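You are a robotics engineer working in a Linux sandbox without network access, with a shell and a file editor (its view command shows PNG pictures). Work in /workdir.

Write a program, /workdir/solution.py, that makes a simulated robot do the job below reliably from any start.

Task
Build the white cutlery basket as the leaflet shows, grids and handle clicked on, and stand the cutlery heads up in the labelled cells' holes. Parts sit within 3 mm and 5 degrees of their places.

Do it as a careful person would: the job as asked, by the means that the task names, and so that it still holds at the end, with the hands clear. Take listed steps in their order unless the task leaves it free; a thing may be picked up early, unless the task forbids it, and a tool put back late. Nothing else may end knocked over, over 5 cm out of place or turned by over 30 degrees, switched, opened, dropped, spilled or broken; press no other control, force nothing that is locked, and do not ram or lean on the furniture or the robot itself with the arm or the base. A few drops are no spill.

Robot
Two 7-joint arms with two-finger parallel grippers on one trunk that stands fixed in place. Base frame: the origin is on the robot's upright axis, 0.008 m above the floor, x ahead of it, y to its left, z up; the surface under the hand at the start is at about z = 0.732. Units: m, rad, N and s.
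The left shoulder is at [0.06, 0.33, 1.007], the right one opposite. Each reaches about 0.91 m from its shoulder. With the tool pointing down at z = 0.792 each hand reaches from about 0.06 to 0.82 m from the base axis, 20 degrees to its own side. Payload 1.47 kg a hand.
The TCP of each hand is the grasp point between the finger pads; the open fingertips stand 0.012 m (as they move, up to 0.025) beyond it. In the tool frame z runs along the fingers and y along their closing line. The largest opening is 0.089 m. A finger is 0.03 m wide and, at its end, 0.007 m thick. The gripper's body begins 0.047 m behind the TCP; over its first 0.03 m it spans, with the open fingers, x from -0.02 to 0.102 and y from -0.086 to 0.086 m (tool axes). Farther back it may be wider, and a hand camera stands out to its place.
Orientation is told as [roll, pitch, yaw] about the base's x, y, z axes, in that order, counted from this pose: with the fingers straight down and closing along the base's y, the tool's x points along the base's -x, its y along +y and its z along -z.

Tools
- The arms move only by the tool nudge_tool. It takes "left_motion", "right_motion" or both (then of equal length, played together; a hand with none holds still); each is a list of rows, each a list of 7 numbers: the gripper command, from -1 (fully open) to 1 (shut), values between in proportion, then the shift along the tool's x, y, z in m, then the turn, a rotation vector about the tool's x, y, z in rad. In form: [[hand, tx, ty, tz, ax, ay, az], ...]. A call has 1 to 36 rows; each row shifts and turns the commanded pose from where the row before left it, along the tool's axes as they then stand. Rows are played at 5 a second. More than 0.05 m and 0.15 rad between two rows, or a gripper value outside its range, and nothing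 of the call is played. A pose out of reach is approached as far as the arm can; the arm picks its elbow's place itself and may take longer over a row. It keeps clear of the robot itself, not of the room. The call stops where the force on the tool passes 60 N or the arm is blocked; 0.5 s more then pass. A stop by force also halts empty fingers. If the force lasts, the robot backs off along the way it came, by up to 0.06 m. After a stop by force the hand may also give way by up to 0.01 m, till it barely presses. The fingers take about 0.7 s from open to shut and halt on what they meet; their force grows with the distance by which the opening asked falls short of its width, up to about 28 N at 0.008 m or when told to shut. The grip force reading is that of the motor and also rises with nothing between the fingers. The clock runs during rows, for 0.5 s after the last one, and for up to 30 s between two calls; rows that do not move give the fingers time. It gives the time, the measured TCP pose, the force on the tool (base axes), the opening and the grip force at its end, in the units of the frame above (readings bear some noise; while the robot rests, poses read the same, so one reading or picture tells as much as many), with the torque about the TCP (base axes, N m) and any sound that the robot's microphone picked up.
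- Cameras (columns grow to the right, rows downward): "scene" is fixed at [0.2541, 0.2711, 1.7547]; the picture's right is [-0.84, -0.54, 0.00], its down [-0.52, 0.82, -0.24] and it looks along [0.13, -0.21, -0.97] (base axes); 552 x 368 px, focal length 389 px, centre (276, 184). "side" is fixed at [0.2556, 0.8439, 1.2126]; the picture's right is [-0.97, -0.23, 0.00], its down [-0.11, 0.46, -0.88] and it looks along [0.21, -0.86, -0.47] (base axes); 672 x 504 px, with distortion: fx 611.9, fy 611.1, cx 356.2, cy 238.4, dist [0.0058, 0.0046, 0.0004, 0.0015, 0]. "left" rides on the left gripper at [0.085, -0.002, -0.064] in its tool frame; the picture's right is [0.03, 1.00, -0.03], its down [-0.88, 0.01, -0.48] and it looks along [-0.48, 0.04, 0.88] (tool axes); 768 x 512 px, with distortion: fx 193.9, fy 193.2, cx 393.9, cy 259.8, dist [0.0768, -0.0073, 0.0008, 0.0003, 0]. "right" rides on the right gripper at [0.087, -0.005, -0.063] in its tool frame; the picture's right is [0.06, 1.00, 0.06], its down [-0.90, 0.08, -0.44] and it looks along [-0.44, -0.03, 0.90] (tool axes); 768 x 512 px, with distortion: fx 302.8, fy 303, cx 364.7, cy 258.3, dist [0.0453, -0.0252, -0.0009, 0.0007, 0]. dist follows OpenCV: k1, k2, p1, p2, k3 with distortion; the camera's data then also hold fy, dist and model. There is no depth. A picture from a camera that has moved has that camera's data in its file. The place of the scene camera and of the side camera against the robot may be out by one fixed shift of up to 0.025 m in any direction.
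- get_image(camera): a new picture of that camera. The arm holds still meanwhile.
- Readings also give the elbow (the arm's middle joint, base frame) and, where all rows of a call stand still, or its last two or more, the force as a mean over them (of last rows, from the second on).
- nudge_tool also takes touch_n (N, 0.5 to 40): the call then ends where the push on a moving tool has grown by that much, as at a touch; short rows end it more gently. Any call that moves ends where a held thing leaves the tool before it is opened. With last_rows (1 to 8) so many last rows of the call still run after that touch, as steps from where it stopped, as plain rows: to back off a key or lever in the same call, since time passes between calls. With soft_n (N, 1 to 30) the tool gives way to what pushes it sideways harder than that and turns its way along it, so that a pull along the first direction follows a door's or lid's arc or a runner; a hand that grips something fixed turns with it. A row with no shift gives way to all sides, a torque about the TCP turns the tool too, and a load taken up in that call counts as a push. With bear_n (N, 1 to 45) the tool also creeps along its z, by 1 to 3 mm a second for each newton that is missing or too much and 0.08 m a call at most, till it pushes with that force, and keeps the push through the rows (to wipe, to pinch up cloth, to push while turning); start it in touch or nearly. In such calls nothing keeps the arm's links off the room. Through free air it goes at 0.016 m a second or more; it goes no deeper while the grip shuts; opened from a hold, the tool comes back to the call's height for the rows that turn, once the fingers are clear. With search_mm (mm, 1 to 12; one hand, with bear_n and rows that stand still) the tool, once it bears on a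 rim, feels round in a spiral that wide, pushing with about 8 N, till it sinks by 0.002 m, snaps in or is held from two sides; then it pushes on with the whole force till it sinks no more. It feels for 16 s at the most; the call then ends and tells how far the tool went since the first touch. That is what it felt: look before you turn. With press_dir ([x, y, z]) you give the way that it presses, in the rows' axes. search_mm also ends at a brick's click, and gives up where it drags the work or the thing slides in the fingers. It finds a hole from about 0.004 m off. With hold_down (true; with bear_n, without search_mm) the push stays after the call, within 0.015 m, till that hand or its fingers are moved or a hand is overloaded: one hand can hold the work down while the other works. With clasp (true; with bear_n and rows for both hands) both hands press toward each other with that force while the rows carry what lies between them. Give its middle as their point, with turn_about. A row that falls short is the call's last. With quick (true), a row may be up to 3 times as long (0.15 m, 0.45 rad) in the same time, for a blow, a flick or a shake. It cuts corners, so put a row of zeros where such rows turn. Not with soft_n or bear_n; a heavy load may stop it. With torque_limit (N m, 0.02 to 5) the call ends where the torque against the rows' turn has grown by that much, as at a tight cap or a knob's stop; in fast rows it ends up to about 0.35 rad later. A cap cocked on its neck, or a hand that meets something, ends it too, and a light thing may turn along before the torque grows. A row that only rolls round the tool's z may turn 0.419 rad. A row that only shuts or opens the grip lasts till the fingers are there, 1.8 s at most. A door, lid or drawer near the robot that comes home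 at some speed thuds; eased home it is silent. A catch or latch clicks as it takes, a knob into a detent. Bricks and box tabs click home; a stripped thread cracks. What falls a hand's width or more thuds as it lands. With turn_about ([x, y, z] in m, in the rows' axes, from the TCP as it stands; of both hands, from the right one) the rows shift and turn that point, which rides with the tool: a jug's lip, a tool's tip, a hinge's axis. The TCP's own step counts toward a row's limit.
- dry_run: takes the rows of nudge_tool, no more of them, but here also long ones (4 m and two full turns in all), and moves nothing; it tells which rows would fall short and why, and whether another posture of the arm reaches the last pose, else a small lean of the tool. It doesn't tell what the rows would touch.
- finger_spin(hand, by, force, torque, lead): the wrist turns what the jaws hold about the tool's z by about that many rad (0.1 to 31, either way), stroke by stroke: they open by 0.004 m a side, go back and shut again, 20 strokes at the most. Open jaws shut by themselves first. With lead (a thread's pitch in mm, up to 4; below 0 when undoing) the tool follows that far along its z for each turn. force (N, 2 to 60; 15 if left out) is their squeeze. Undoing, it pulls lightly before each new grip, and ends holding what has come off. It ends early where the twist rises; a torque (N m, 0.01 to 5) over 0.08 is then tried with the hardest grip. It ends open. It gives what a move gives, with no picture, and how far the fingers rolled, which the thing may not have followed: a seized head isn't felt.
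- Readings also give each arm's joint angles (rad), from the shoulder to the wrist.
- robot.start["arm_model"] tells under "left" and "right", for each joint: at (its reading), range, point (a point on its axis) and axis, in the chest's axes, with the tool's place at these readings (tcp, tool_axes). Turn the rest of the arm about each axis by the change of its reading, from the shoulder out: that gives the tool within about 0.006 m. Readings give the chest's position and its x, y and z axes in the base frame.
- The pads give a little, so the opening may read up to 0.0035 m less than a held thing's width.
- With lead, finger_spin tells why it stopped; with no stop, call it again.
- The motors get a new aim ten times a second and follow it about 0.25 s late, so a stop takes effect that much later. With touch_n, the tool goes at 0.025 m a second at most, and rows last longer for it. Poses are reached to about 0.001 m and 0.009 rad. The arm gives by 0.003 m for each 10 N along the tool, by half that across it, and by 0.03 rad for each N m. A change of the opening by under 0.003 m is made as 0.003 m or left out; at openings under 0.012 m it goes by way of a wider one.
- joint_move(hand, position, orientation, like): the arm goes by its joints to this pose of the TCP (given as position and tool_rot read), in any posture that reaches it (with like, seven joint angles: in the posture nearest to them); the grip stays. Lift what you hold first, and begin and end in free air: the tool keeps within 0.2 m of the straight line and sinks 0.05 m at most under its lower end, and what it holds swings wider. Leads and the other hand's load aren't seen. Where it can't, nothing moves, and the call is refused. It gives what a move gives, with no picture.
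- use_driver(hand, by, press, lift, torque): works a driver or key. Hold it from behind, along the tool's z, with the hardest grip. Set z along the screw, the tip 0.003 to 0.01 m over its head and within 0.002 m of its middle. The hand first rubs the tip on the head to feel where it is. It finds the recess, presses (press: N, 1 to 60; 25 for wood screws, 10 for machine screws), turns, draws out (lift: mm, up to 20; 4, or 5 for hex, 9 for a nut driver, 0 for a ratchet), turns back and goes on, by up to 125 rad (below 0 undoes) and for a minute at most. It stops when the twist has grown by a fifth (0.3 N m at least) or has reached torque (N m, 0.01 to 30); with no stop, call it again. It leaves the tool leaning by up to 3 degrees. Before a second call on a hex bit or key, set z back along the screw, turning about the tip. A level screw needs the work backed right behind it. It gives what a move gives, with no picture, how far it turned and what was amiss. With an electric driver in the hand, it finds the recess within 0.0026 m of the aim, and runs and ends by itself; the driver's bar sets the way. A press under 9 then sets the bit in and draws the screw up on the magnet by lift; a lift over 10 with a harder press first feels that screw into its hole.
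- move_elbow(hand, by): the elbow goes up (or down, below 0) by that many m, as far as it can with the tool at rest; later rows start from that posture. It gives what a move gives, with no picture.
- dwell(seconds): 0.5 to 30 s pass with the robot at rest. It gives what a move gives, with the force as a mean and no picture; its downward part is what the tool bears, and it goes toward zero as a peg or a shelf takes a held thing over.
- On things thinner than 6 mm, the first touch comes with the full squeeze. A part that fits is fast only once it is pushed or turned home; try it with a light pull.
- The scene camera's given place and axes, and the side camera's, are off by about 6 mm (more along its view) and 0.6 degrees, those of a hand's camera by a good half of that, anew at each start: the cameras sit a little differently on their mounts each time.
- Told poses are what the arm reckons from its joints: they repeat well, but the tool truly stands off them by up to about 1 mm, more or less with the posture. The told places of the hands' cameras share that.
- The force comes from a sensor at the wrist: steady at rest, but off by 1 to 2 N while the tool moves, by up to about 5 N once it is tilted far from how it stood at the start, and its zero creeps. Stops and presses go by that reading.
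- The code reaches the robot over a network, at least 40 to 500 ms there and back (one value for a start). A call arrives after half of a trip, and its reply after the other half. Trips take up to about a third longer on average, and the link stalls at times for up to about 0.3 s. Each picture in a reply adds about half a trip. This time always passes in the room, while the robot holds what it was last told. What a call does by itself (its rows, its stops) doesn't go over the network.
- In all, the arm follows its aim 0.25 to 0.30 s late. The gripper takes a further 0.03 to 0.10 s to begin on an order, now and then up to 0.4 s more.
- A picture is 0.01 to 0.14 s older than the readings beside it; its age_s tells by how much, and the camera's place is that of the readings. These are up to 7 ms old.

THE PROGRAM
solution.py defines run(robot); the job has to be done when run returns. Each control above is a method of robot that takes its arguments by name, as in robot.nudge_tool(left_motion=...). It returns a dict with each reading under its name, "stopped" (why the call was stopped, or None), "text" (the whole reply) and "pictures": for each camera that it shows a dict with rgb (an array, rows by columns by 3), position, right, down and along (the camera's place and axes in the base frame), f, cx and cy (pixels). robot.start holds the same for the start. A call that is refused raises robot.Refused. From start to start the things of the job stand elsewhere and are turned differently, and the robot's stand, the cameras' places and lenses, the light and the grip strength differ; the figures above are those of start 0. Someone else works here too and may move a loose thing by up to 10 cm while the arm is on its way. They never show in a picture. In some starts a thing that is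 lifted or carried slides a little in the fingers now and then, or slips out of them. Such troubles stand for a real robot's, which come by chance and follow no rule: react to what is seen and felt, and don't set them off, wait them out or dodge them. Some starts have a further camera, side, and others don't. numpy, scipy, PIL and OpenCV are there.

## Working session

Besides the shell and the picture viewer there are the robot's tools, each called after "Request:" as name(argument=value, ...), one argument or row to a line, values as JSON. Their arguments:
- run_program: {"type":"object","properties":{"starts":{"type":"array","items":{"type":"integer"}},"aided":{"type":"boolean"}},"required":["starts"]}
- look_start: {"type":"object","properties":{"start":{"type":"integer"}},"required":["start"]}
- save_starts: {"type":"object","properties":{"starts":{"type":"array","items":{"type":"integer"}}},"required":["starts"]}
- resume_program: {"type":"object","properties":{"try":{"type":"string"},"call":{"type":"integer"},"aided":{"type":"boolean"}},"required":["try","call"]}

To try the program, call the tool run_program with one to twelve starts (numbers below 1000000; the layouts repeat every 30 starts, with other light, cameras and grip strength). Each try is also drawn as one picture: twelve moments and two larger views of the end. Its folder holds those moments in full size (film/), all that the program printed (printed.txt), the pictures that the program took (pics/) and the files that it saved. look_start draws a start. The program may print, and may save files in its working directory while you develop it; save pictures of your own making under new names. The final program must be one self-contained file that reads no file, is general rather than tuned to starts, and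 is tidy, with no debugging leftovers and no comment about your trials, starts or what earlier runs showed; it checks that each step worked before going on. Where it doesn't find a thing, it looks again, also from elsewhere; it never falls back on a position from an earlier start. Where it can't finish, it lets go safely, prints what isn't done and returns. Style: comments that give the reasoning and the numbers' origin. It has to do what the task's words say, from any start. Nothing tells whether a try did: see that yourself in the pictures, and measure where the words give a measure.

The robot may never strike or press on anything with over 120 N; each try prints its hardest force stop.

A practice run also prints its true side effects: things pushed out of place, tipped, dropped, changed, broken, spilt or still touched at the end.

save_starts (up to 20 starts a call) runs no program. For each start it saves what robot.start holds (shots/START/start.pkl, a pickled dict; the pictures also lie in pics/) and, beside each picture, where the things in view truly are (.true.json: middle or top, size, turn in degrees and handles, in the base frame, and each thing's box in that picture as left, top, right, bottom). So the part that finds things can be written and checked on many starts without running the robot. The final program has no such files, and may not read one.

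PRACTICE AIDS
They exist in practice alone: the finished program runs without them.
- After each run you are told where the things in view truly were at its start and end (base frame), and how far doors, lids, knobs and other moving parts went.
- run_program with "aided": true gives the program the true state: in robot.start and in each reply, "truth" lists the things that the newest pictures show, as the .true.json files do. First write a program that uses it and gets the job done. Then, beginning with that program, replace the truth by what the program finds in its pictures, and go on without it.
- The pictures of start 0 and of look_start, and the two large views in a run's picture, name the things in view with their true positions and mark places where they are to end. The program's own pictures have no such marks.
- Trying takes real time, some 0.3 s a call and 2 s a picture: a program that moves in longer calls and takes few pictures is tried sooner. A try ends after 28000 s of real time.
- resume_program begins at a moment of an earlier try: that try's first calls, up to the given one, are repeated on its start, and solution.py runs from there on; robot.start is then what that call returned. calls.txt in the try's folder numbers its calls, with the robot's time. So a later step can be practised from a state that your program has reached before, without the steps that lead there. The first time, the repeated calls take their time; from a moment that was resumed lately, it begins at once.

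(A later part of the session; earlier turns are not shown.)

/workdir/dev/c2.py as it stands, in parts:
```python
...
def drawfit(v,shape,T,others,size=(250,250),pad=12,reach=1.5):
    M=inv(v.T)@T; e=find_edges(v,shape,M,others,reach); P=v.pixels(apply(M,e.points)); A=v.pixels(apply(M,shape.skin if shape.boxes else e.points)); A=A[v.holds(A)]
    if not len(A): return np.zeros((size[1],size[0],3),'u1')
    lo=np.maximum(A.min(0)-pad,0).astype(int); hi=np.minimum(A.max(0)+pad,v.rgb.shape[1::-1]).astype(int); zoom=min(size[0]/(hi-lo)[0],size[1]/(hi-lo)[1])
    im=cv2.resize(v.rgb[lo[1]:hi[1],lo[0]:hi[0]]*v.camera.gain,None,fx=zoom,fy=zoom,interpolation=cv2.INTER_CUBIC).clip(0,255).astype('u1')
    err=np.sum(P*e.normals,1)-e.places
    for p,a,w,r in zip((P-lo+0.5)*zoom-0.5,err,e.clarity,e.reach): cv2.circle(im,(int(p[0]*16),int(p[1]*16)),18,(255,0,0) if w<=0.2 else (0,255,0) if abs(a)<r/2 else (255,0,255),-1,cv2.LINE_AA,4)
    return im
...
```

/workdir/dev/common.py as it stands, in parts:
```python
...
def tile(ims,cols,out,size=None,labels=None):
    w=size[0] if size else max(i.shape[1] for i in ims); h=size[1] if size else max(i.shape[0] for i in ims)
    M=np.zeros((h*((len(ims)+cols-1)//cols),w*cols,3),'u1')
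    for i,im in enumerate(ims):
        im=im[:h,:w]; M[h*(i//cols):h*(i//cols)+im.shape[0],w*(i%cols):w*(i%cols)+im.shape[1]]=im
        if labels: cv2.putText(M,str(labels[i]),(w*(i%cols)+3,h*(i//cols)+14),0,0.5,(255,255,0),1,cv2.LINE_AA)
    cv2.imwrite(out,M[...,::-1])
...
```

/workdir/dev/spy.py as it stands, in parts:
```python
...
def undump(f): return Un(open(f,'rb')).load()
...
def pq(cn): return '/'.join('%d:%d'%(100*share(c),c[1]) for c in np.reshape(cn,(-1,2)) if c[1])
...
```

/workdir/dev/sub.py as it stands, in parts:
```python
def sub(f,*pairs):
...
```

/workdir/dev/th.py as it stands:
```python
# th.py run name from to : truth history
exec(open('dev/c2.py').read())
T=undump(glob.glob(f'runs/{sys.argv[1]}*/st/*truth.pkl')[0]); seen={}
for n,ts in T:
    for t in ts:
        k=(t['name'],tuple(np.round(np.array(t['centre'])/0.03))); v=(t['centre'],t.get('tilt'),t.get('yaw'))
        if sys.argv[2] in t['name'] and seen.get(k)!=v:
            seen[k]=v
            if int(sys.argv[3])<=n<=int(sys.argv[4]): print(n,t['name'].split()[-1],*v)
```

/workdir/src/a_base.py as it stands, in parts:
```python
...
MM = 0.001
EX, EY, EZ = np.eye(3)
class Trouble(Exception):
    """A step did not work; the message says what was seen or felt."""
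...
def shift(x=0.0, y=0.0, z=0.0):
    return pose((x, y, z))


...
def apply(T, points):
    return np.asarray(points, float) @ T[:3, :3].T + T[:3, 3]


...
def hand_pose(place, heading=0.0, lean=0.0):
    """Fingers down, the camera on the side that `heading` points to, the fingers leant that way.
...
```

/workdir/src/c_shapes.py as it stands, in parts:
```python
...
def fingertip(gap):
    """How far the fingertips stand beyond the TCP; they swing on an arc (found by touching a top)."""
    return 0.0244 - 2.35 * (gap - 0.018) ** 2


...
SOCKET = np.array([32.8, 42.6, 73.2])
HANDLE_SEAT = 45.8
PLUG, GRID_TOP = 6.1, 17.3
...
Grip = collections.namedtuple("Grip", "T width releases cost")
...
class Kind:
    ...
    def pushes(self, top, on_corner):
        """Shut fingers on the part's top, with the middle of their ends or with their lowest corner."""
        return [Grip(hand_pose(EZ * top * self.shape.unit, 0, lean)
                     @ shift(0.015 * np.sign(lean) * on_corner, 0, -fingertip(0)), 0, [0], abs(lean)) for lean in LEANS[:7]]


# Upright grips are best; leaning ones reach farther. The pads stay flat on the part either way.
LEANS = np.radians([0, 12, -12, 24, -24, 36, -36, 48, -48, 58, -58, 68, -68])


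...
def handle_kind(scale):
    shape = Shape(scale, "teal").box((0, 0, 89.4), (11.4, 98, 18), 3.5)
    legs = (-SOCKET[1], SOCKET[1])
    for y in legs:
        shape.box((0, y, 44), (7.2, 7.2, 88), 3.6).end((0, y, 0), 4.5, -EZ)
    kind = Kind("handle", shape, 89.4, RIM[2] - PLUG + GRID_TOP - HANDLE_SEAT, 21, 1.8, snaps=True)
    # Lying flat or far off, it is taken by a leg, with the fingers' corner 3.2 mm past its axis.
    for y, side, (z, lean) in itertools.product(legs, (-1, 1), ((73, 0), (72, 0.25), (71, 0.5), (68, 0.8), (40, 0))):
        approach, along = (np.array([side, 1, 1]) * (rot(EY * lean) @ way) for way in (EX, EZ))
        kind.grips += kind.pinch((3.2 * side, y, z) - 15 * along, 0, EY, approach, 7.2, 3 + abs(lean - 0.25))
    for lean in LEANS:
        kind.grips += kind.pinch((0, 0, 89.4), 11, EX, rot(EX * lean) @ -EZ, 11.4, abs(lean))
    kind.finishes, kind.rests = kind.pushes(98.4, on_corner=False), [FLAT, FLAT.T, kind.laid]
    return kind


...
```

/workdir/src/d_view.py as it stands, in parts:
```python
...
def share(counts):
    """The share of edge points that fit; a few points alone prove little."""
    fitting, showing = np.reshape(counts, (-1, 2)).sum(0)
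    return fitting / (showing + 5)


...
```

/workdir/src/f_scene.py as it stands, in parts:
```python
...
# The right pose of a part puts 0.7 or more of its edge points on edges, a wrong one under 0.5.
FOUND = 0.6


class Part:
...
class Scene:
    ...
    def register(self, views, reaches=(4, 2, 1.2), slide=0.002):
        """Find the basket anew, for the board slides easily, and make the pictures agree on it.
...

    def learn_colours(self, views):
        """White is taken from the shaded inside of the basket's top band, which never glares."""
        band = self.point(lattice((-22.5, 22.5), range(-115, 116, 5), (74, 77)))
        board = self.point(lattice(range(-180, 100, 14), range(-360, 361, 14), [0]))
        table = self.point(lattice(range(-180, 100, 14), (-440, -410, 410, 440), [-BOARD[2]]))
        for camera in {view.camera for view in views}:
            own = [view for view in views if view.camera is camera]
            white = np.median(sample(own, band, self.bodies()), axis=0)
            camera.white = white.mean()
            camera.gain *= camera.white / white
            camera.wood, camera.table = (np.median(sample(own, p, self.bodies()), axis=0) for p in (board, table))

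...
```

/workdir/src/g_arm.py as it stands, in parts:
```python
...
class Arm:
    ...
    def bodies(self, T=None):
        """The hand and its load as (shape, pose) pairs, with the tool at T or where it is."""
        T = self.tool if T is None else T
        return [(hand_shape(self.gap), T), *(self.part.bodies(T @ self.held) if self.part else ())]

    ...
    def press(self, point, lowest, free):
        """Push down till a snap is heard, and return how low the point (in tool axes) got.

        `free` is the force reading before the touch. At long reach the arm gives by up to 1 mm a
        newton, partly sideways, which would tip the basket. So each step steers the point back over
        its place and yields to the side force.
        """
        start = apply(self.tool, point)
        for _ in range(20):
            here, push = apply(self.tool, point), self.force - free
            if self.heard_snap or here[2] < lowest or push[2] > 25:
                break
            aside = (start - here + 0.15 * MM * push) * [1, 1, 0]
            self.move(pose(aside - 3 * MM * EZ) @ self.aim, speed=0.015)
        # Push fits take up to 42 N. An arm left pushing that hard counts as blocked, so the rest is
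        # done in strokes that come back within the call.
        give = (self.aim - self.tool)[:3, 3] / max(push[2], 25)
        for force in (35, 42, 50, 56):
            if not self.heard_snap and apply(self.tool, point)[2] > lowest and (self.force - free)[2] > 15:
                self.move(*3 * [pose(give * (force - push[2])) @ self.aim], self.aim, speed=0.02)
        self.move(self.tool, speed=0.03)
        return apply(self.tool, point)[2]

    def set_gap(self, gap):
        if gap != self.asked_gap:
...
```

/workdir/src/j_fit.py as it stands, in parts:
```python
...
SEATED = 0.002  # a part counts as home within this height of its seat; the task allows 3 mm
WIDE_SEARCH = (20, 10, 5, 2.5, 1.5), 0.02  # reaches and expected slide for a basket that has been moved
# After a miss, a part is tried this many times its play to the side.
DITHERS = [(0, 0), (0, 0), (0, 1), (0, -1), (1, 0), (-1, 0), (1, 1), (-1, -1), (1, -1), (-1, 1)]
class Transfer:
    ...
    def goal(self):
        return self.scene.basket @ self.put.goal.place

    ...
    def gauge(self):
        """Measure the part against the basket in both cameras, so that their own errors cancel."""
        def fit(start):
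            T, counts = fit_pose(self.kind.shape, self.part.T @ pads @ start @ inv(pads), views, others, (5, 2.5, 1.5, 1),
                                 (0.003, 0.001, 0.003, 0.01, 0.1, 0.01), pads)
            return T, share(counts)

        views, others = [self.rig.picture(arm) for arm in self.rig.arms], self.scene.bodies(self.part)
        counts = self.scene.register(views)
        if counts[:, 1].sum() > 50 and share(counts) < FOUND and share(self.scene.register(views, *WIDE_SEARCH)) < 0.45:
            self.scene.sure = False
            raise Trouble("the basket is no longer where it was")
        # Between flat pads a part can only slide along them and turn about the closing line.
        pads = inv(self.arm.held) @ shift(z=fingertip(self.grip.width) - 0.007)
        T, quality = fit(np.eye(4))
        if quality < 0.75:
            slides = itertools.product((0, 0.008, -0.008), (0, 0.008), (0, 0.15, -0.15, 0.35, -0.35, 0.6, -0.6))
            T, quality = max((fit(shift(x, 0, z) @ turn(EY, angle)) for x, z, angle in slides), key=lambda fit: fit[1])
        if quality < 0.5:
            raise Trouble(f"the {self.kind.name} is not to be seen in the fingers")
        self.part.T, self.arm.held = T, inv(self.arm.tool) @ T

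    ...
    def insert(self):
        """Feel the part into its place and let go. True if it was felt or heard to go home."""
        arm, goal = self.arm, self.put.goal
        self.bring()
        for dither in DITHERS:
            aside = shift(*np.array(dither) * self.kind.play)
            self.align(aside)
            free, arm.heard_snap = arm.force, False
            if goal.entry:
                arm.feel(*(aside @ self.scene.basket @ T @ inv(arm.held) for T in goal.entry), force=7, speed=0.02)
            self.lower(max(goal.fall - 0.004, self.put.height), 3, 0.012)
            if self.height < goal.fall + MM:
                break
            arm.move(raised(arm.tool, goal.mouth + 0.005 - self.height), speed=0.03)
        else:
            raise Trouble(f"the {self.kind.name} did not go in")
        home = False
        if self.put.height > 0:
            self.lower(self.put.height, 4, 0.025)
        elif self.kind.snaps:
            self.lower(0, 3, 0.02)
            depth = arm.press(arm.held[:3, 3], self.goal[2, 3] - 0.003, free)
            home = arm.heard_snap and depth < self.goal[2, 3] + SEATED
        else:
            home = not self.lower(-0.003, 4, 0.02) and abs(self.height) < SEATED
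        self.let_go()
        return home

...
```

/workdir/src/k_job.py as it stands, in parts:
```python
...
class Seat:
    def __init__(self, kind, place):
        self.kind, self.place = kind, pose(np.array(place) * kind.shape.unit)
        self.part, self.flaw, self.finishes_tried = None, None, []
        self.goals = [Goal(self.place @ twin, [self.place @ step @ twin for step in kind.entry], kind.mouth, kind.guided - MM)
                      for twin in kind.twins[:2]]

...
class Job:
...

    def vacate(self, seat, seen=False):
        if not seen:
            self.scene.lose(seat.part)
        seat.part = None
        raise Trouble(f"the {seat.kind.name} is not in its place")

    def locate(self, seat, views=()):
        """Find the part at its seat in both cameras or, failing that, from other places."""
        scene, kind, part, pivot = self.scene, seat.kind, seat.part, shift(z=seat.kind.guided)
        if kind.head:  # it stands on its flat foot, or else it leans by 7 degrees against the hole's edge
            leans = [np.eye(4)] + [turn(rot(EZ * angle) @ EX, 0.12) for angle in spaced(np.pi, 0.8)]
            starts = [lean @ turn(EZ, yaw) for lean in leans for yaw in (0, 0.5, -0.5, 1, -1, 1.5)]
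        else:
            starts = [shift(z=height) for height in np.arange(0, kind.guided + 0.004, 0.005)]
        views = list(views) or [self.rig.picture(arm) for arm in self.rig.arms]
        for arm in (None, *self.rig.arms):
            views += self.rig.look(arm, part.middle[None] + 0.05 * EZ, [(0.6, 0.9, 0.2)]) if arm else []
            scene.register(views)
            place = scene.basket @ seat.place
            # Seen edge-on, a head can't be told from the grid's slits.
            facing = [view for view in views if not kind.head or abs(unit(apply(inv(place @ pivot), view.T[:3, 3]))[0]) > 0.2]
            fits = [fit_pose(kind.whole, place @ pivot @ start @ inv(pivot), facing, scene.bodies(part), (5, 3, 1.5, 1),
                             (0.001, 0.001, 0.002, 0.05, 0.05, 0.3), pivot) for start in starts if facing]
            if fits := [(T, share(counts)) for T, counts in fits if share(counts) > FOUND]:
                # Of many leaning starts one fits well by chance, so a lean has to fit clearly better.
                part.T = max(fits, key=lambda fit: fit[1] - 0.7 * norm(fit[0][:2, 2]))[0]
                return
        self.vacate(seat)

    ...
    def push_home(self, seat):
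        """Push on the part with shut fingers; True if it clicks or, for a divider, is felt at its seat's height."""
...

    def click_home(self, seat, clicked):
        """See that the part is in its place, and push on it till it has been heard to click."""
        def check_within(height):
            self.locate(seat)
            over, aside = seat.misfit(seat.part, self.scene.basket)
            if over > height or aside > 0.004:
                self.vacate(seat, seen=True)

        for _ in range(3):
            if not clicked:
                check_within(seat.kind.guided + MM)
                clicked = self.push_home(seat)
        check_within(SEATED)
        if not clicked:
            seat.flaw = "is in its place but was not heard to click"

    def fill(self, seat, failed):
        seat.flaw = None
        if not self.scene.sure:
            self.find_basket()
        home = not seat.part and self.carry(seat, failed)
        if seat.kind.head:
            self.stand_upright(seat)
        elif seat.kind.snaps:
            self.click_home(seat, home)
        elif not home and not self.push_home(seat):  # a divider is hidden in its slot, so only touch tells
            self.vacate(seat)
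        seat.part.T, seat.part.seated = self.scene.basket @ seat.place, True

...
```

```bash
cd /workdir; grep -n "def drawfit" -A22 dev/common.py; cat > dev/t62.py <<'E'
exec(open('dev/c2.py').read())
ims=[]
for a in sys.argv[1:]:
    run,n=a.split(':')
    S,V,TR=undump(glob.glob('runs/%s/st/%03d_reg.pkl'%(run,int(n)))[0])
    c=S.register(V); print(pq(c))
    fast = [part for part in S.parts if part.seated and part.kind.snaps]
    covers = [body for part in S.parts for body in part.bodies()]
    covers += [(part.kind.shape, part.T @ shift(d, d, -MM)) for part in fast for d in (-MM, MM)]
    for v in V:
        ims+=[drawfit(v,S.shape,S.basket,covers,(500,400),pad=30)]
tile(ims,min(2,len(ims)),'v/a.png',(500,400))
E
python3 dev/t62.py 042_start302:202 042_start317:211
```

```text
56:def drawfit(v,shape,T,others,size=(250,250),pad=12,reach=1.5):
57-    M=inv(v.T)@T; e=find_edges(v,shape,M,others,reach); P=v.pixels(apply(M,e.points)); A=v.pixels(apply(M,shape.skin)); A=A[v.holds(A)]
58-    if not len(A): return np.zeros((size[1],size[0],3),'u1')
59-    lo=np.maximum(A.min(0)-pad,0).astype(int); hi=np.minimum(A.max(0)+pad,v.rgb.shape[1::-1]).astype(int); zoom=min(size[0]/(hi-lo)[0],size[1]/(hi-lo)[1])
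60-    im=cv2.resize(v.rgb[lo[1]:hi[1],lo[0]:hi[0]]*v.camera.gain,None,fx=zoom,fy=zoom,interpolation=cv2.INTER_CUBIC).clip(0,255).astype('u1')
61-    err=np.sum(P*e.normals,1)-e.places
62-    for p,a,w,r in zip((P-lo+0.5)*zoom-0.5,err,e.weights,e.reach): cv2.circle(im,(int(p[0]*16),int(p[1]*16)),18,(255,0,0) if w<=0.2 else (0,255,0) if abs(a)<r/2 else (255,0,255),-1,cv2.LINE_AA,4)
63-    return im
32:48/36:41
40:70/83:25/39:56/64:13/25:1
```

View /workdir/v/a.png

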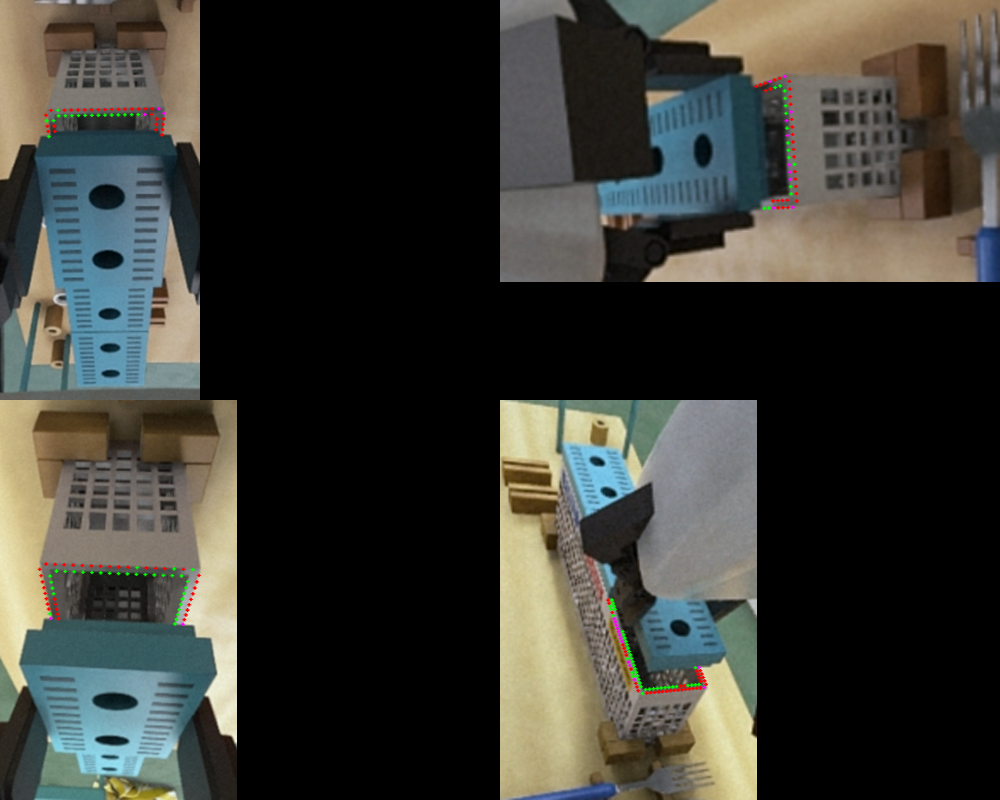

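```bash
cd /workdir; cat src/i_plan.py; grep -n "507\|50[4-9] " runs/042_start317/trace.txt | head; awk '$1>=495 && $1<=515' runs/042_start317/trace.txt | cut -c1-200
```

```text
# ----------------------------------------------------------------------------------------------
# Choosing the hand and the grip
# ----------------------------------------------------------------------------------------------

HOVER = 0.014    # a carried part first stops this far over its goal, as it may have slid in the fingers
STANDOFF = 0.04  # this far from its grip the open hand is clear of the part

# A place and the poses that lead into it, in the basket's axes. A part meets nothing above `mouth`
# and is let go at most `fall` over the place.
Goal = collections.namedtuple("Goal", "place entry mouth fall")
Pick = collections.namedtuple("Pick", "part twin stance way opening")
Put = collections.namedtuple("Put", "goal stance height way opening")
Plan = collections.namedtuple("Plan", "arm grip pick put")


def way_out(space, arm, stance, gap):
    """The clearer of two ways for the open hand to come or go, with its clearance and end stance."""
    ways = [(0.0, None, None)]
    for way in (-stance.T[:3, 2], EZ)[:2 if stance.T[2, 2] < -0.3 else 1]:
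        poses = [pose(way * d) @ stance.T for d in np.linspace(0, STANDOFF, 4)]
        out = space.stance(arm, poses[-1], stance.joints)
        if out:
            ways.append((min(space.gap([(hand_shape(gap), T)]) for T in poses), way, out))
    return max(ways, key=lambda way: min(way[0], 0.006))


def plan_pick(space, arm, part, twin, grip):
    """The cost and the details of taking the part with this grip, or None."""
    T = part.T @ twin @ grip.T
    stance = space.stance(arm, T)
    if not stance or space.gap([(hand_shape(grip.width), T)]) < 0 or not space.stance(arm, raised(T, 0.12), stance.joints):
        return None
    for spare, need in ((0.028, 0.006), (0.016, 0.004), (0.01, 0.002), (0.006, 0.0003)):
        opening = min(grip.width + spare, WIDEST)
        clearance, way, out = way_out(space, arm, stance, opening)
        if clearance > need:
            return stance.cost + 3 * ramp(need, 0.004, 0), Pick(part, twin, out, way, opening)
    return None


def plan_put(space, arm, goal, grip):
    """The cost and the details of bringing a part in this grip to the goal, or None."""
    def is_clear(height, opening):
        return space.gap([(hand_shape(gap), raised(T, height)) for gap in (grip.width, opening)]) > 0.5 * MM

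    T = space.scene.basket @ goal.place @ grip.T
    hover = space.stance(arm, raised(T, goal.mouth + HOVER))
    if not hover or not space.stance(arm, raised(hover.T, 0.04), hover.joints):
        return None
    for step in (space.scene.basket @ step @ grip.T for step in goal.entry):
        if space.gap([(hand_shape(grip.width), step)]) < 0 or not space.stance(arm, step, hover.joints):
            return None
    for opening in (opening for opening in grip.releases if is_clear(goal.fall, opening)):
        heights = np.arange(0, goal.mouth + HOVER, 0.002)[::-1]
        height = min(itertools.takewhile(lambda height: is_clear(height, opening), heights), default=np.inf)
        height += MM * (height > 0)  # something is in the way there, so keep a margin
        if low := height <= goal.fall and space.stance(arm, raised(T, height), hover.joints):
            clearance, way, _ = way_out(space, arm, low, opening)
            if clearance > 0:
                return max(hover.cost, low.cost) + 25 * height, Put(goal, hover, height, way, opening)
    return None


def plan_transfer(rig, parts, goals, failed):
    """The best plan that takes one of the parts to one of the goals; plans like failed ones cost more."""
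    def complete(option):
        arm, part, twin, grip = option
        pick = plan_pick(spaces[part], arm, part, twin, grip)
        puts = filter(None, (plan_put(spaces[part], arm, goal, grip) for goal in goals))
        put = pick and min(itertools.islice(puts, 2), key=lambda put: put[0], default=None)
        return put and (pick[0] + put[0], Plan(arm, grip, pick[1], put[1]))

    def cost(arm, part, twin, grip):
        across = ramp(part.middle[1] * np.sign(arm.linkage.shoulder[1]), 0.05, -0.15)
        # The part that is hardest to reach goes first, while the nearest seats are still free.
        handy = ramp(norm(part.middle - arm.linkage.shoulder), 0.68, 0.55) * (part.kind.name == "grid")
        alike = sum(plan.arm is arm and apart(plan.grip.T, grip.T)[1] < 0.15 for plan in failed)
        return grip.cost + 5 * across + 3 * handy + 1.5 * alike

    spaces = {part: Space(rig.scene, rig.scene.bodies(part)) for part in parts}
    options = [(arm, part, twin, grip) for arm in rig.arms for part in parts for twin in part.kind.twins[::2]
               for grip in part.kind.grips if (part.T @ twin @ grip.T)[2, 2] < 0.15]
    return cheapest(((cost(*option), option) for option in options), complete)


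def plan_finish(rig, part, place, mouth, failed=()):
    """The best (arm, grip, stance over it) for the last touch to a part in its place, or None."""
    def cost(grip):
        # A finger that brushes a neighbouring head turns it, and those stand up to 2 mm off their places.
        clearance = space.gap([(hand_shape(gap), rig.scene.basket @ place @ grip.T) for gap in {0, grip.width}])
        return grip.cost + 6 * ramp(clearance, 0.006, 0.001) + sum(grip is other for other in failed)

    def complete(option):
        arm, grip = option
        put = plan_put(space, arm, Goal(place, [], mouth, 0), grip)
        return put and (put[0], (arm, grip, put[1].stance))

    space = Space(rig.scene, rig.scene.bodies(part))
    grips = [(cost(grip), grip) for grip in part.kind.finishes]
    return cheapest(((price, (arm, grip)) for price, grip in grips for arm in rig.arms), complete)


def plan_drag(rig, part):
    """The best (arm, stance over it, shift) for shut fingers to draw a lying part into the open, or None."""
    def steps(way):
        return [pose(way * share) for share in np.linspace(0, 1, 20)]

    def price(way):
        rooms = [space.apart_from(part.bodies(step @ part.T)) for step in steps(way)]
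        level = np.ptp([scene.over_top(apply(step, top), border=-0.01) for step in steps(way)]) < MM
        free = level and min(rooms) > min(rooms[0] - MM, 0.003) and rooms[-1] > rooms[0] + 0.01
        return 5 * ramp(rooms[-1], 0.06, 0) + 5 * norm(way) + 5 * way[0] if free else np.inf

    def complete(option):
        arm, T, way = option
        over = space.stance(arm, raised(T, HOVER))
        free = over and all(space.gap([(hand_shape(0), step @ T)]) > 0.002 for step in steps(way)[::3])
        end = free and space.stance(arm, pose(way) @ T, over.joints)
        return end and (max(over.cost, end.cost), (arm, over, way))

    scene, space = rig.scene, Space(rig.scene, rig.scene.bodies(part))
    top = np.append(part.middle[:2], apply(part.T, part.kind.shape.skin)[:, 2].max())
    if scene.over_top(top) > 0.025:
        return None
    ways = [rot(EZ * angle) @ scene.basket[:3, 0] * length for angle in np.arange(8) * np.pi / 4 for length in (0.03, 0.06, 0.12, 0.2)]
    presses = [(abs(lean), hand_pose(top, heading, lean) @ shift(0.015 * np.sign(lean), 0, -fingertip(0)))
               for heading in (0, 1.5, -1.5) for lean in LEANS[:9]]
    return cheapest(((cost + lean, (arm, T, way)) for cost, way in zip(map(price, ways), ways)
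                     for lean, T in presses for arm in rig.arms), complete)


def lay_bys(scene, part, rest):
    """Goals on the board's front half with room for the part and the fingers, handiest first."""
    kind, space, goals = part.kind, Space(scene, scene.bodies(part)), []
    for x, y, quarter in itertools.product((-125, -155), sorted(range(-80, 321, 40), key=abs), (0, 2, 1, 3)):
        T = pose(np.array([x, y, 0]) * scene.unit, rot(EZ * quarter * np.pi / 2) @ rest) @ pose(-kind.shape.skin.mean(0))
        T = raised(T, -apply(T, kind.shape.skin)[:, 2].min())
        distance, angle = apart(part.T, scene.basket @ T)
        helps = angle > 0.5 or distance > 0.03 and rest is kind.rests[0]
        if helps and space.apart_from(part.bodies(scene.basket @ T)) > 0.02:
            goals.append(Goal(T, [], 0.01, 0.007))
    return goals[:12]
203:508 1120s fetched gap 10.8/11.1 y 91:83 [ 0.3 -0.5  0. ]; y 86:89 [-0.3 -0.3  0. ]; y 85:92 [-0.1 -0.1  0.1];
500 1104s  post True [  15. -226.  305.] cpu 0.4
508 1120s fetched gap 10.8/11.1 y 91:83 [ 0.3 -0.5  0. ]; y 86:89 [-0.3 -0.3  0. ]; y 85:92 [-0.1 -0.1  0.1];
514 1135s  reg 85:404/86:109 [-0.24  2.73 -0.26] [-0.2  0.4  0.2] [ 0.2 -0.5  0.1]
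514 1135s gauge [ -3.85   4.38 101.02] r[1.5 2.9 0.3] F[-3.4  4.2  4.1] gap10.8 slid [1.6 0.4 0.5] [ 0.  -3.3 -0. ] 75:32/91:51 43 cpu 1.47
515 1139s  steer [-0.02 -0.08 91.53] r[ 0.1 -0.1  0. ] F[-3.1  4.   3.9] gap10.8 
```

```bash
cd /workdir; sed -n '498,511p' runs/042_start317/calls.txt | cut -c1-330; python3 dev/th.py 042_start317 'teaspoon' 440 520; python3 dev/th.py 042_start317 'basket' 440 520; awk '$1>=488 && $1<=500' runs/042_start317/trace.txt | cut -c1-200; ls runs/042_start317/im | tail -32 | head -12
```

```text
498 1099.4 s dwell
499 1102.3 s joint_move
500 1103.7 s dwell
501 1105.6 s nudge_tool
502 1106.0 s get_image
503 1110.7 s nudge_tool
504 1111.1 s get_image
505 1114.4 s nudge_tool
506 1114.7 s get_image
507 1117.0 s nudge_tool
508 1119.5 s nudge_tool
509 1122.2 s nudge_tool
510 1127.7 s joint_move
511 1129.1 s dwell
460 teaspoon [0.393, -0.227, 0.758] 90 -88.0
461 teaspoon [0.393, -0.227, 0.784] 90 -88.0
462 teaspoon [0.363, -0.238, 0.897] 90 -88.0
463 teaspoon [0.406, -0.091, 0.994] 0 -93.0
465 teaspoon [0.456, -0.052, 0.924] 0 -93.0
466 teaspoon [0.456, -0.052, 0.925] 0 -93.0
468 teaspoon [0.457, -0.051, 0.912] 1 -93.0
469 teaspoon [0.456, -0.052, 0.892] 1 -93.0
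470 teaspoon [0.456, -0.052, 0.859] 1 -93.0
472 teaspoon [0.457, -0.051, 0.82] 0 -81.0
486 teaspoon [0.456, -0.051, 0.82] 0 -89.0
488 teaspoon [0.457, -0.051, 0.82] 0 -89.0
507 teaspoon [0.456, -0.047, 0.82] 0 -89.0
507 teaspoon [0.382, -0.349, 0.757] 90 -82.0
508 teaspoon [0.382, -0.347, 0.781] 90 -82.0
509 teaspoon [0.381, -0.346, 0.911] 90 -82.0
510 teaspoon [0.376, -0.061, 0.976] 3 -110.0
512 teaspoon [0.456, -0.091, 0.921] 3 -110.0
513 teaspoon [0.457, -0.091, 0.921] 3 -110.0
515 teaspoon [0.456, -0.088, 0.911] 0 -110.0
518 teaspoon [0.455, -0.087, 0.911] 2 -110.0
519 teaspoon [0.455, -0.087, 0.891] 2 -110.0
520 teaspoon [0.455, -0.088, 0.858] 2 -110.0
507 basket [0.462, 0.016, 0.782] 0 -89.0
507 board [0.417, 0.015, 0.746] 0 -89.0
492 1087s square True [5.2]
494 1087s  reg 94:463/94:407 [-0.55  0.52 -0.12] [-0.4  0.1  0.1] [ 0.4 -0.2 -0. ]
494 1087s locate teaspoon [-0.   0.3 -0.5] [-0.5 -1.8  1.1] 86:42 ('true', 0, 0) cpu 1.16
494 1087s PLAN teaspoon right cost 0.52 at [-156.2 -365.1   17.5] tilt93 yaw-175 open 39.08 to [   0.  -104.     3.7] tilt0 yaw-179 h 39.0 cpu 1.12
494 1087s  park left
500 1104s  post True [  15. -226.  305.] cpu 0.4
397_right.png
409_right.png
411_right.png
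413_right.png
420_left.png
421_right.png
428_left.png
429_right.png
443_left.png
444_right.png
455_right.png
457_right.png
```

```bash
cd /workdir; head -20 dev/mont.py; python3 dev/mont.py v/a.png 2 0.9 runs/042_start317/im/502_right.png runs/042_start317/im/504_right.png runs/042_start317/im/506_right.png runs/042_start317/im/513_left.png
```

```text
import sys
from PIL import Image, ImageDraw
# mont.py out cols scale [crop=x0,y0,x1,y1] files...
out,cols,sc=sys.argv[1],int(sys.argv[2]),float(sys.argv[3]); fs=sys.argv[4:]
crop=None
if fs[0].startswith('crop='): crop=tuple(map(int,fs[0][5:].split(','))); fs=fs[1:]
ims=[]
for f in fs:
    im=Image.open(f).convert('RGB')
    if crop: im=im.crop(crop)
    im=im.resize((int(im.width*sc),int(im.height*sc)),Image.LANCZOS)
    p=f.split('/'); ImageDraw.Draw(im).text((3,3),(p[1] if len(p)>2 else '')+' '+p[-1],fill=(255,0,255)); ims.append(im)
w=max(i.width for i in ims); h=max(i.height for i in ims)
M=Image.new('RGB',(w*cols,h*((len(ims)+cols-1)//cols)))
for i,im in enumerate(ims): M.paste(im,(w*(i%cols),h*(i//cols)))
M.save(out)
```

View /workdir/v/a.png

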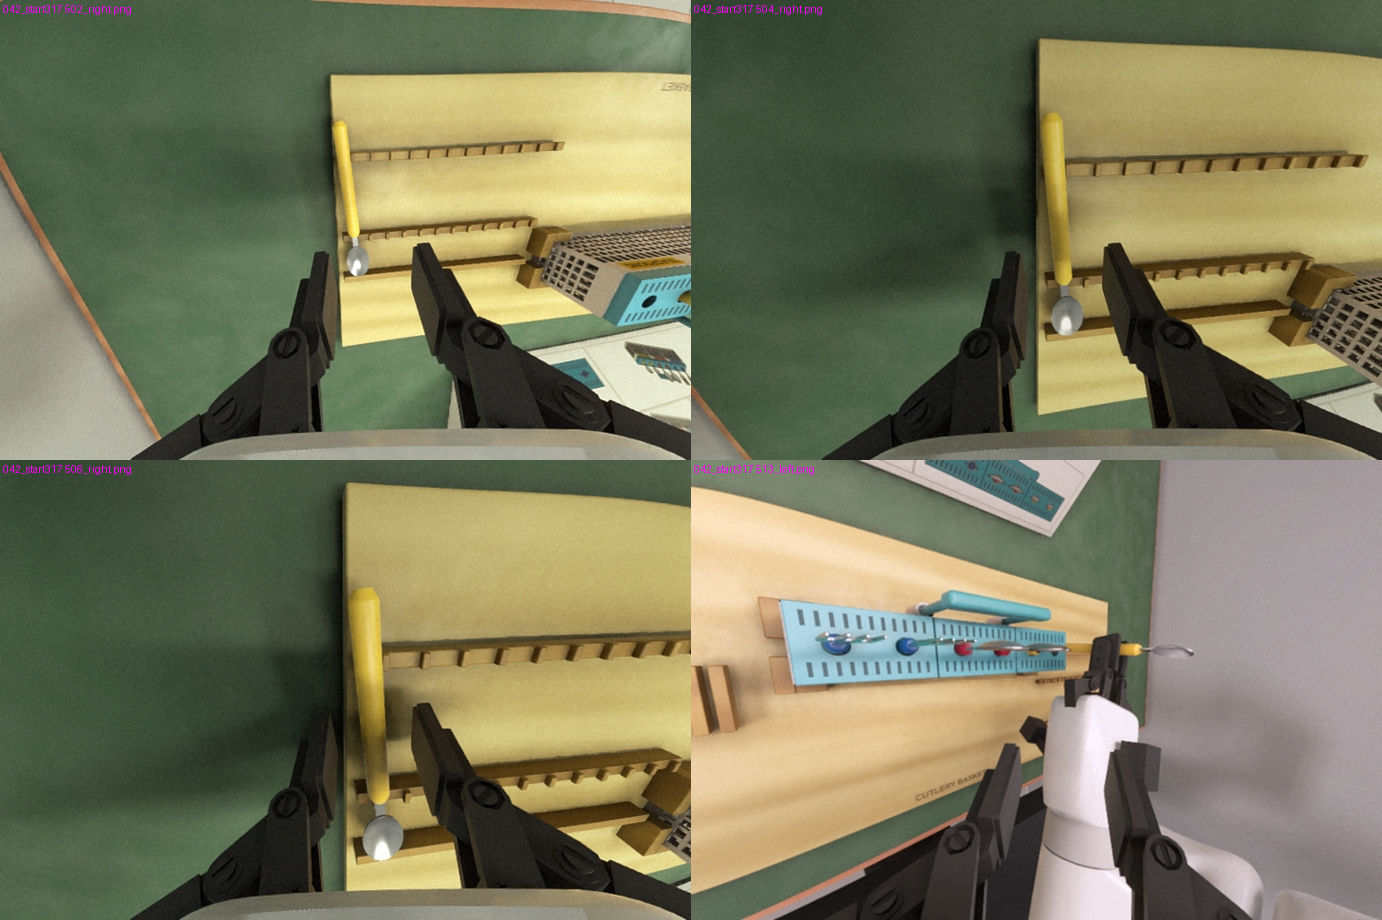

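```bash
cd /workdir; cat dev/sub.py; PYTHONPATH=dev python3 - <<'E'
from sub import sub
sub('src/c_shapes.py','HANDLE_SEAT = 45.8','HANDLE_SEAT = 46.8')
sub('src/c_shapes.py','HANDLE_SEAT, 21, 1.8','HANDLE_SEAT, 20, 1.8')
sub('src/c_shapes.py','''        """Shut fingers on the part's top, with the middle of their ends or with their lowest corner."""
        return [Grip(hand_pose(EZ * top * self.shape.unit, 0, lean)
                     @ shift(0.015 * np.sign(lean) * on_corner, 0, -fingertip(0)), 0, [0], abs(lean)) for lean in LEANS[:7]]
''','''        """Shut fingers on the part's top, with the middle of their ends or with their lowest corner.

        Leaning ones may slide off and tip the basket, so they cost much more.
        """
        return [Grip(hand_pose(EZ * top * self.shape.unit, 0, lean)
                     @ shift(0.015 * np.sign(lean) * on_corner, 0, -fingertip(0)), 0, [0], 5 * abs(lean))
                for lean in LEANS[:7]]
''')
sub('src/j_fit.py','''            depth = arm.press(arm.held[:3, 3], self.goal[2, 3] - 0.003, free)
            home = arm.heard_snap and depth < self.goal[2, 3] + SEATED
''','''            home = arm.press(arm.held[:3, 3], self.goal[2, 3] - 0.003, free)
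''')
sub('src/j_fit.py','''        counts = self.scene.register(views)
        if counts[:, 1].sum() > 50 and share(counts) < FOUND and share(self.scene.register(views, *WIDE_SEARCH)) < 0.45:
            self.scene.sure = False
            raise Trouble("the basket is no longer where it was")
''','''        self.scene.follow(views)
''')
sub('src/j_fit.py','''WIDE_SEARCH = (20, 10, 5, 2.5, 1.5), 0.02  # reaches and expected slide for a basket that has been moved
''','')
sub('src/j_fit.py','''        else:
            raise Trouble(f"the {self.kind.name} did not go in")''','''        else:
            self.scene.sure = False
            raise Trouble(f"the {self.kind.name} did not go in")''')
sub('src/f_scene.py','''FOUND = 0.6
''','''FOUND = 0.6
WIDE_SEARCH = (20, 10, 5, 2.5, 1.5), 0.02  # reaches and expected slide for a basket that has been moved
''')
sub('src/f_scene.py','''    def learn_colours(self, views):''','''    def follow(self, views):
        """Register the pictures, searching wider if the basket isn't where it was.

        A short stretch of rim proves nothing, as half of its edges may be lost in the hand's shadow.
        """
        counts = self.register(views)
        if counts[:, 1].sum() > 200 and share(counts) < FOUND and share(self.register(views, *WIDE_SEARCH)) < 0.45:
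            self.sure = False
            raise Trouble("the basket is no longer where it was")

    def learn_colours(self, views):''')
sub('src/g_arm.py','''        """Push down till a snap is heard, and return how low the point (in tool axes) got.
''','''        """Push the point (in tool axes) down till a snap is heard; False if none was.
''')
sub('src/g_arm.py','''        return apply(self.tool, point)[2]

    def set_gap''','''        return self.heard_snap

    def set_gap''')
sub('src/k_job.py','''        self.part, self.flaw, self.finishes_tried = None, None, []''','''        self.part, self.clicked, self.flaw, self.finishes_tried = None, False, None, []''')
sub('src/k_job.py','''    def vacate(self, seat, seen=False):
        if not seen:''','''    def vacate(self, seat, seen=False):
        if seat.clicked:  # it is fast, so pulling at it would lift the basket
            seat.flaw = "has clicked but was not seen in its place"
            return
        if not seen:''')
sub('src/k_job.py','''            scene.register(views)
            place =''','''            scene.follow(views)
            place =''')
sub('src/k_job.py','''    def click_home(self, seat, clicked):''','''    def click_home(self, seat):''')
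sub('src/k_job.py','''            if not clicked:
                check_within(seat.kind.guided + MM)
                clicked = self.push_home(seat)
        check_within(SEATED)
        if not clicked:''','''            if not seat.clicked:
                check_within(seat.kind.guided + MM)
                seat.clicked = self.push_home(seat)
        check_within(SEATED + MM * seat.clicked)
        if not seat.clicked:''')
sub('src/k_job.py','''            self.click_home(seat, home)''','''            seat.clicked |= home
            self.click_home(seat)''')
E
grep -n "reg " runs/038_start320/trace.txt | sed -n 1,40p | awk '$1+0>0' | grep -B1 -A3 "^[0-9]*:268 " | cut -c1-160; awk '$1>=255 && $1<=275' runs/038_start320/trace.txt | cut -c1-200
```

```text
def sub(f,*pairs):
    f='/workdir/'+f; s=open(f).read()
    for a,b in zip(pairs[::2],pairs[1::2]):
        if isinstance(a,tuple):
            assert s.count(a[0])==1,(f,s.count(a[0]),a[0]); i=s.index(a[0]); j=s.index(a[1],i+1) if a[1] else len(s); s=s[:i]+b+s[j:]
        else:
            assert s.count(a)==1,(f,s.count(a),a); s=s.replace(a,b)
    open(f,'w').write(s)
70:249 449s  reg 89:41/66:114 [-0.37 -0.02 -0.03] [0.2 0.2 0.1] [-0.2 -0.2 -0.1]
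78:268 479s  reg 48:287/35:250 [0. 0. 0.] [0. 0. 0.] [0. 0. 0.]
85:289 512s  reg 84:428 [ 0.1   2.1  -0.21] [-0. -0.  0.] [ 0.  -0.1  0.2]
90:310 549s  reg 81:322/77:400 [ 0.06 -0.97 -0.06] [ 0.3  0.3 -0. ] [-0.3 -0.3  0.1]
99:324 572s  reg 85:297/80:369 [-0.01 -0.08  0.01] [ 0.3  0.3 -0.1] [-0.3 -0.4  0.2]
263 474s  press 4.4[-2.  1.  4.] 4.2[-1.  1.  6.] 4.2[-2.  2.  9.] 4.1[-2.  1. 12.] 4.2[-2.  0. 16.] 3.6[-1.  0. 17.] 3.3[-1. -0. 20.] 3.0[-3.  1. 23.] -9.4[ 2. -1. 13.] -9.3[ 1. -0.  1.]
266 479s  let_go [  0.76  -2.   -12.35] r[0.9 0.8 0.1] F[-0.1  0.4 -0.8] gap62.9 
266 479s  insert [  0.76  -2.   -12.35] r[0.9 0.8 0.1] F[-0.1  0.4 -0.8] gap62.9 False
268 479s  reg 48:287/35:250 [0. 0. 0.] [0. 0. 0.] [0. 0. 0.]
268 479s locate grid [-1.7  0.2  2.2] [-1.1  1.8 -0.2] 81:152/77:189 ('true', 0, 0) cpu 0.32
268 479s  finish right 0.0 0 cpu 0.04
268 479s  park left
```

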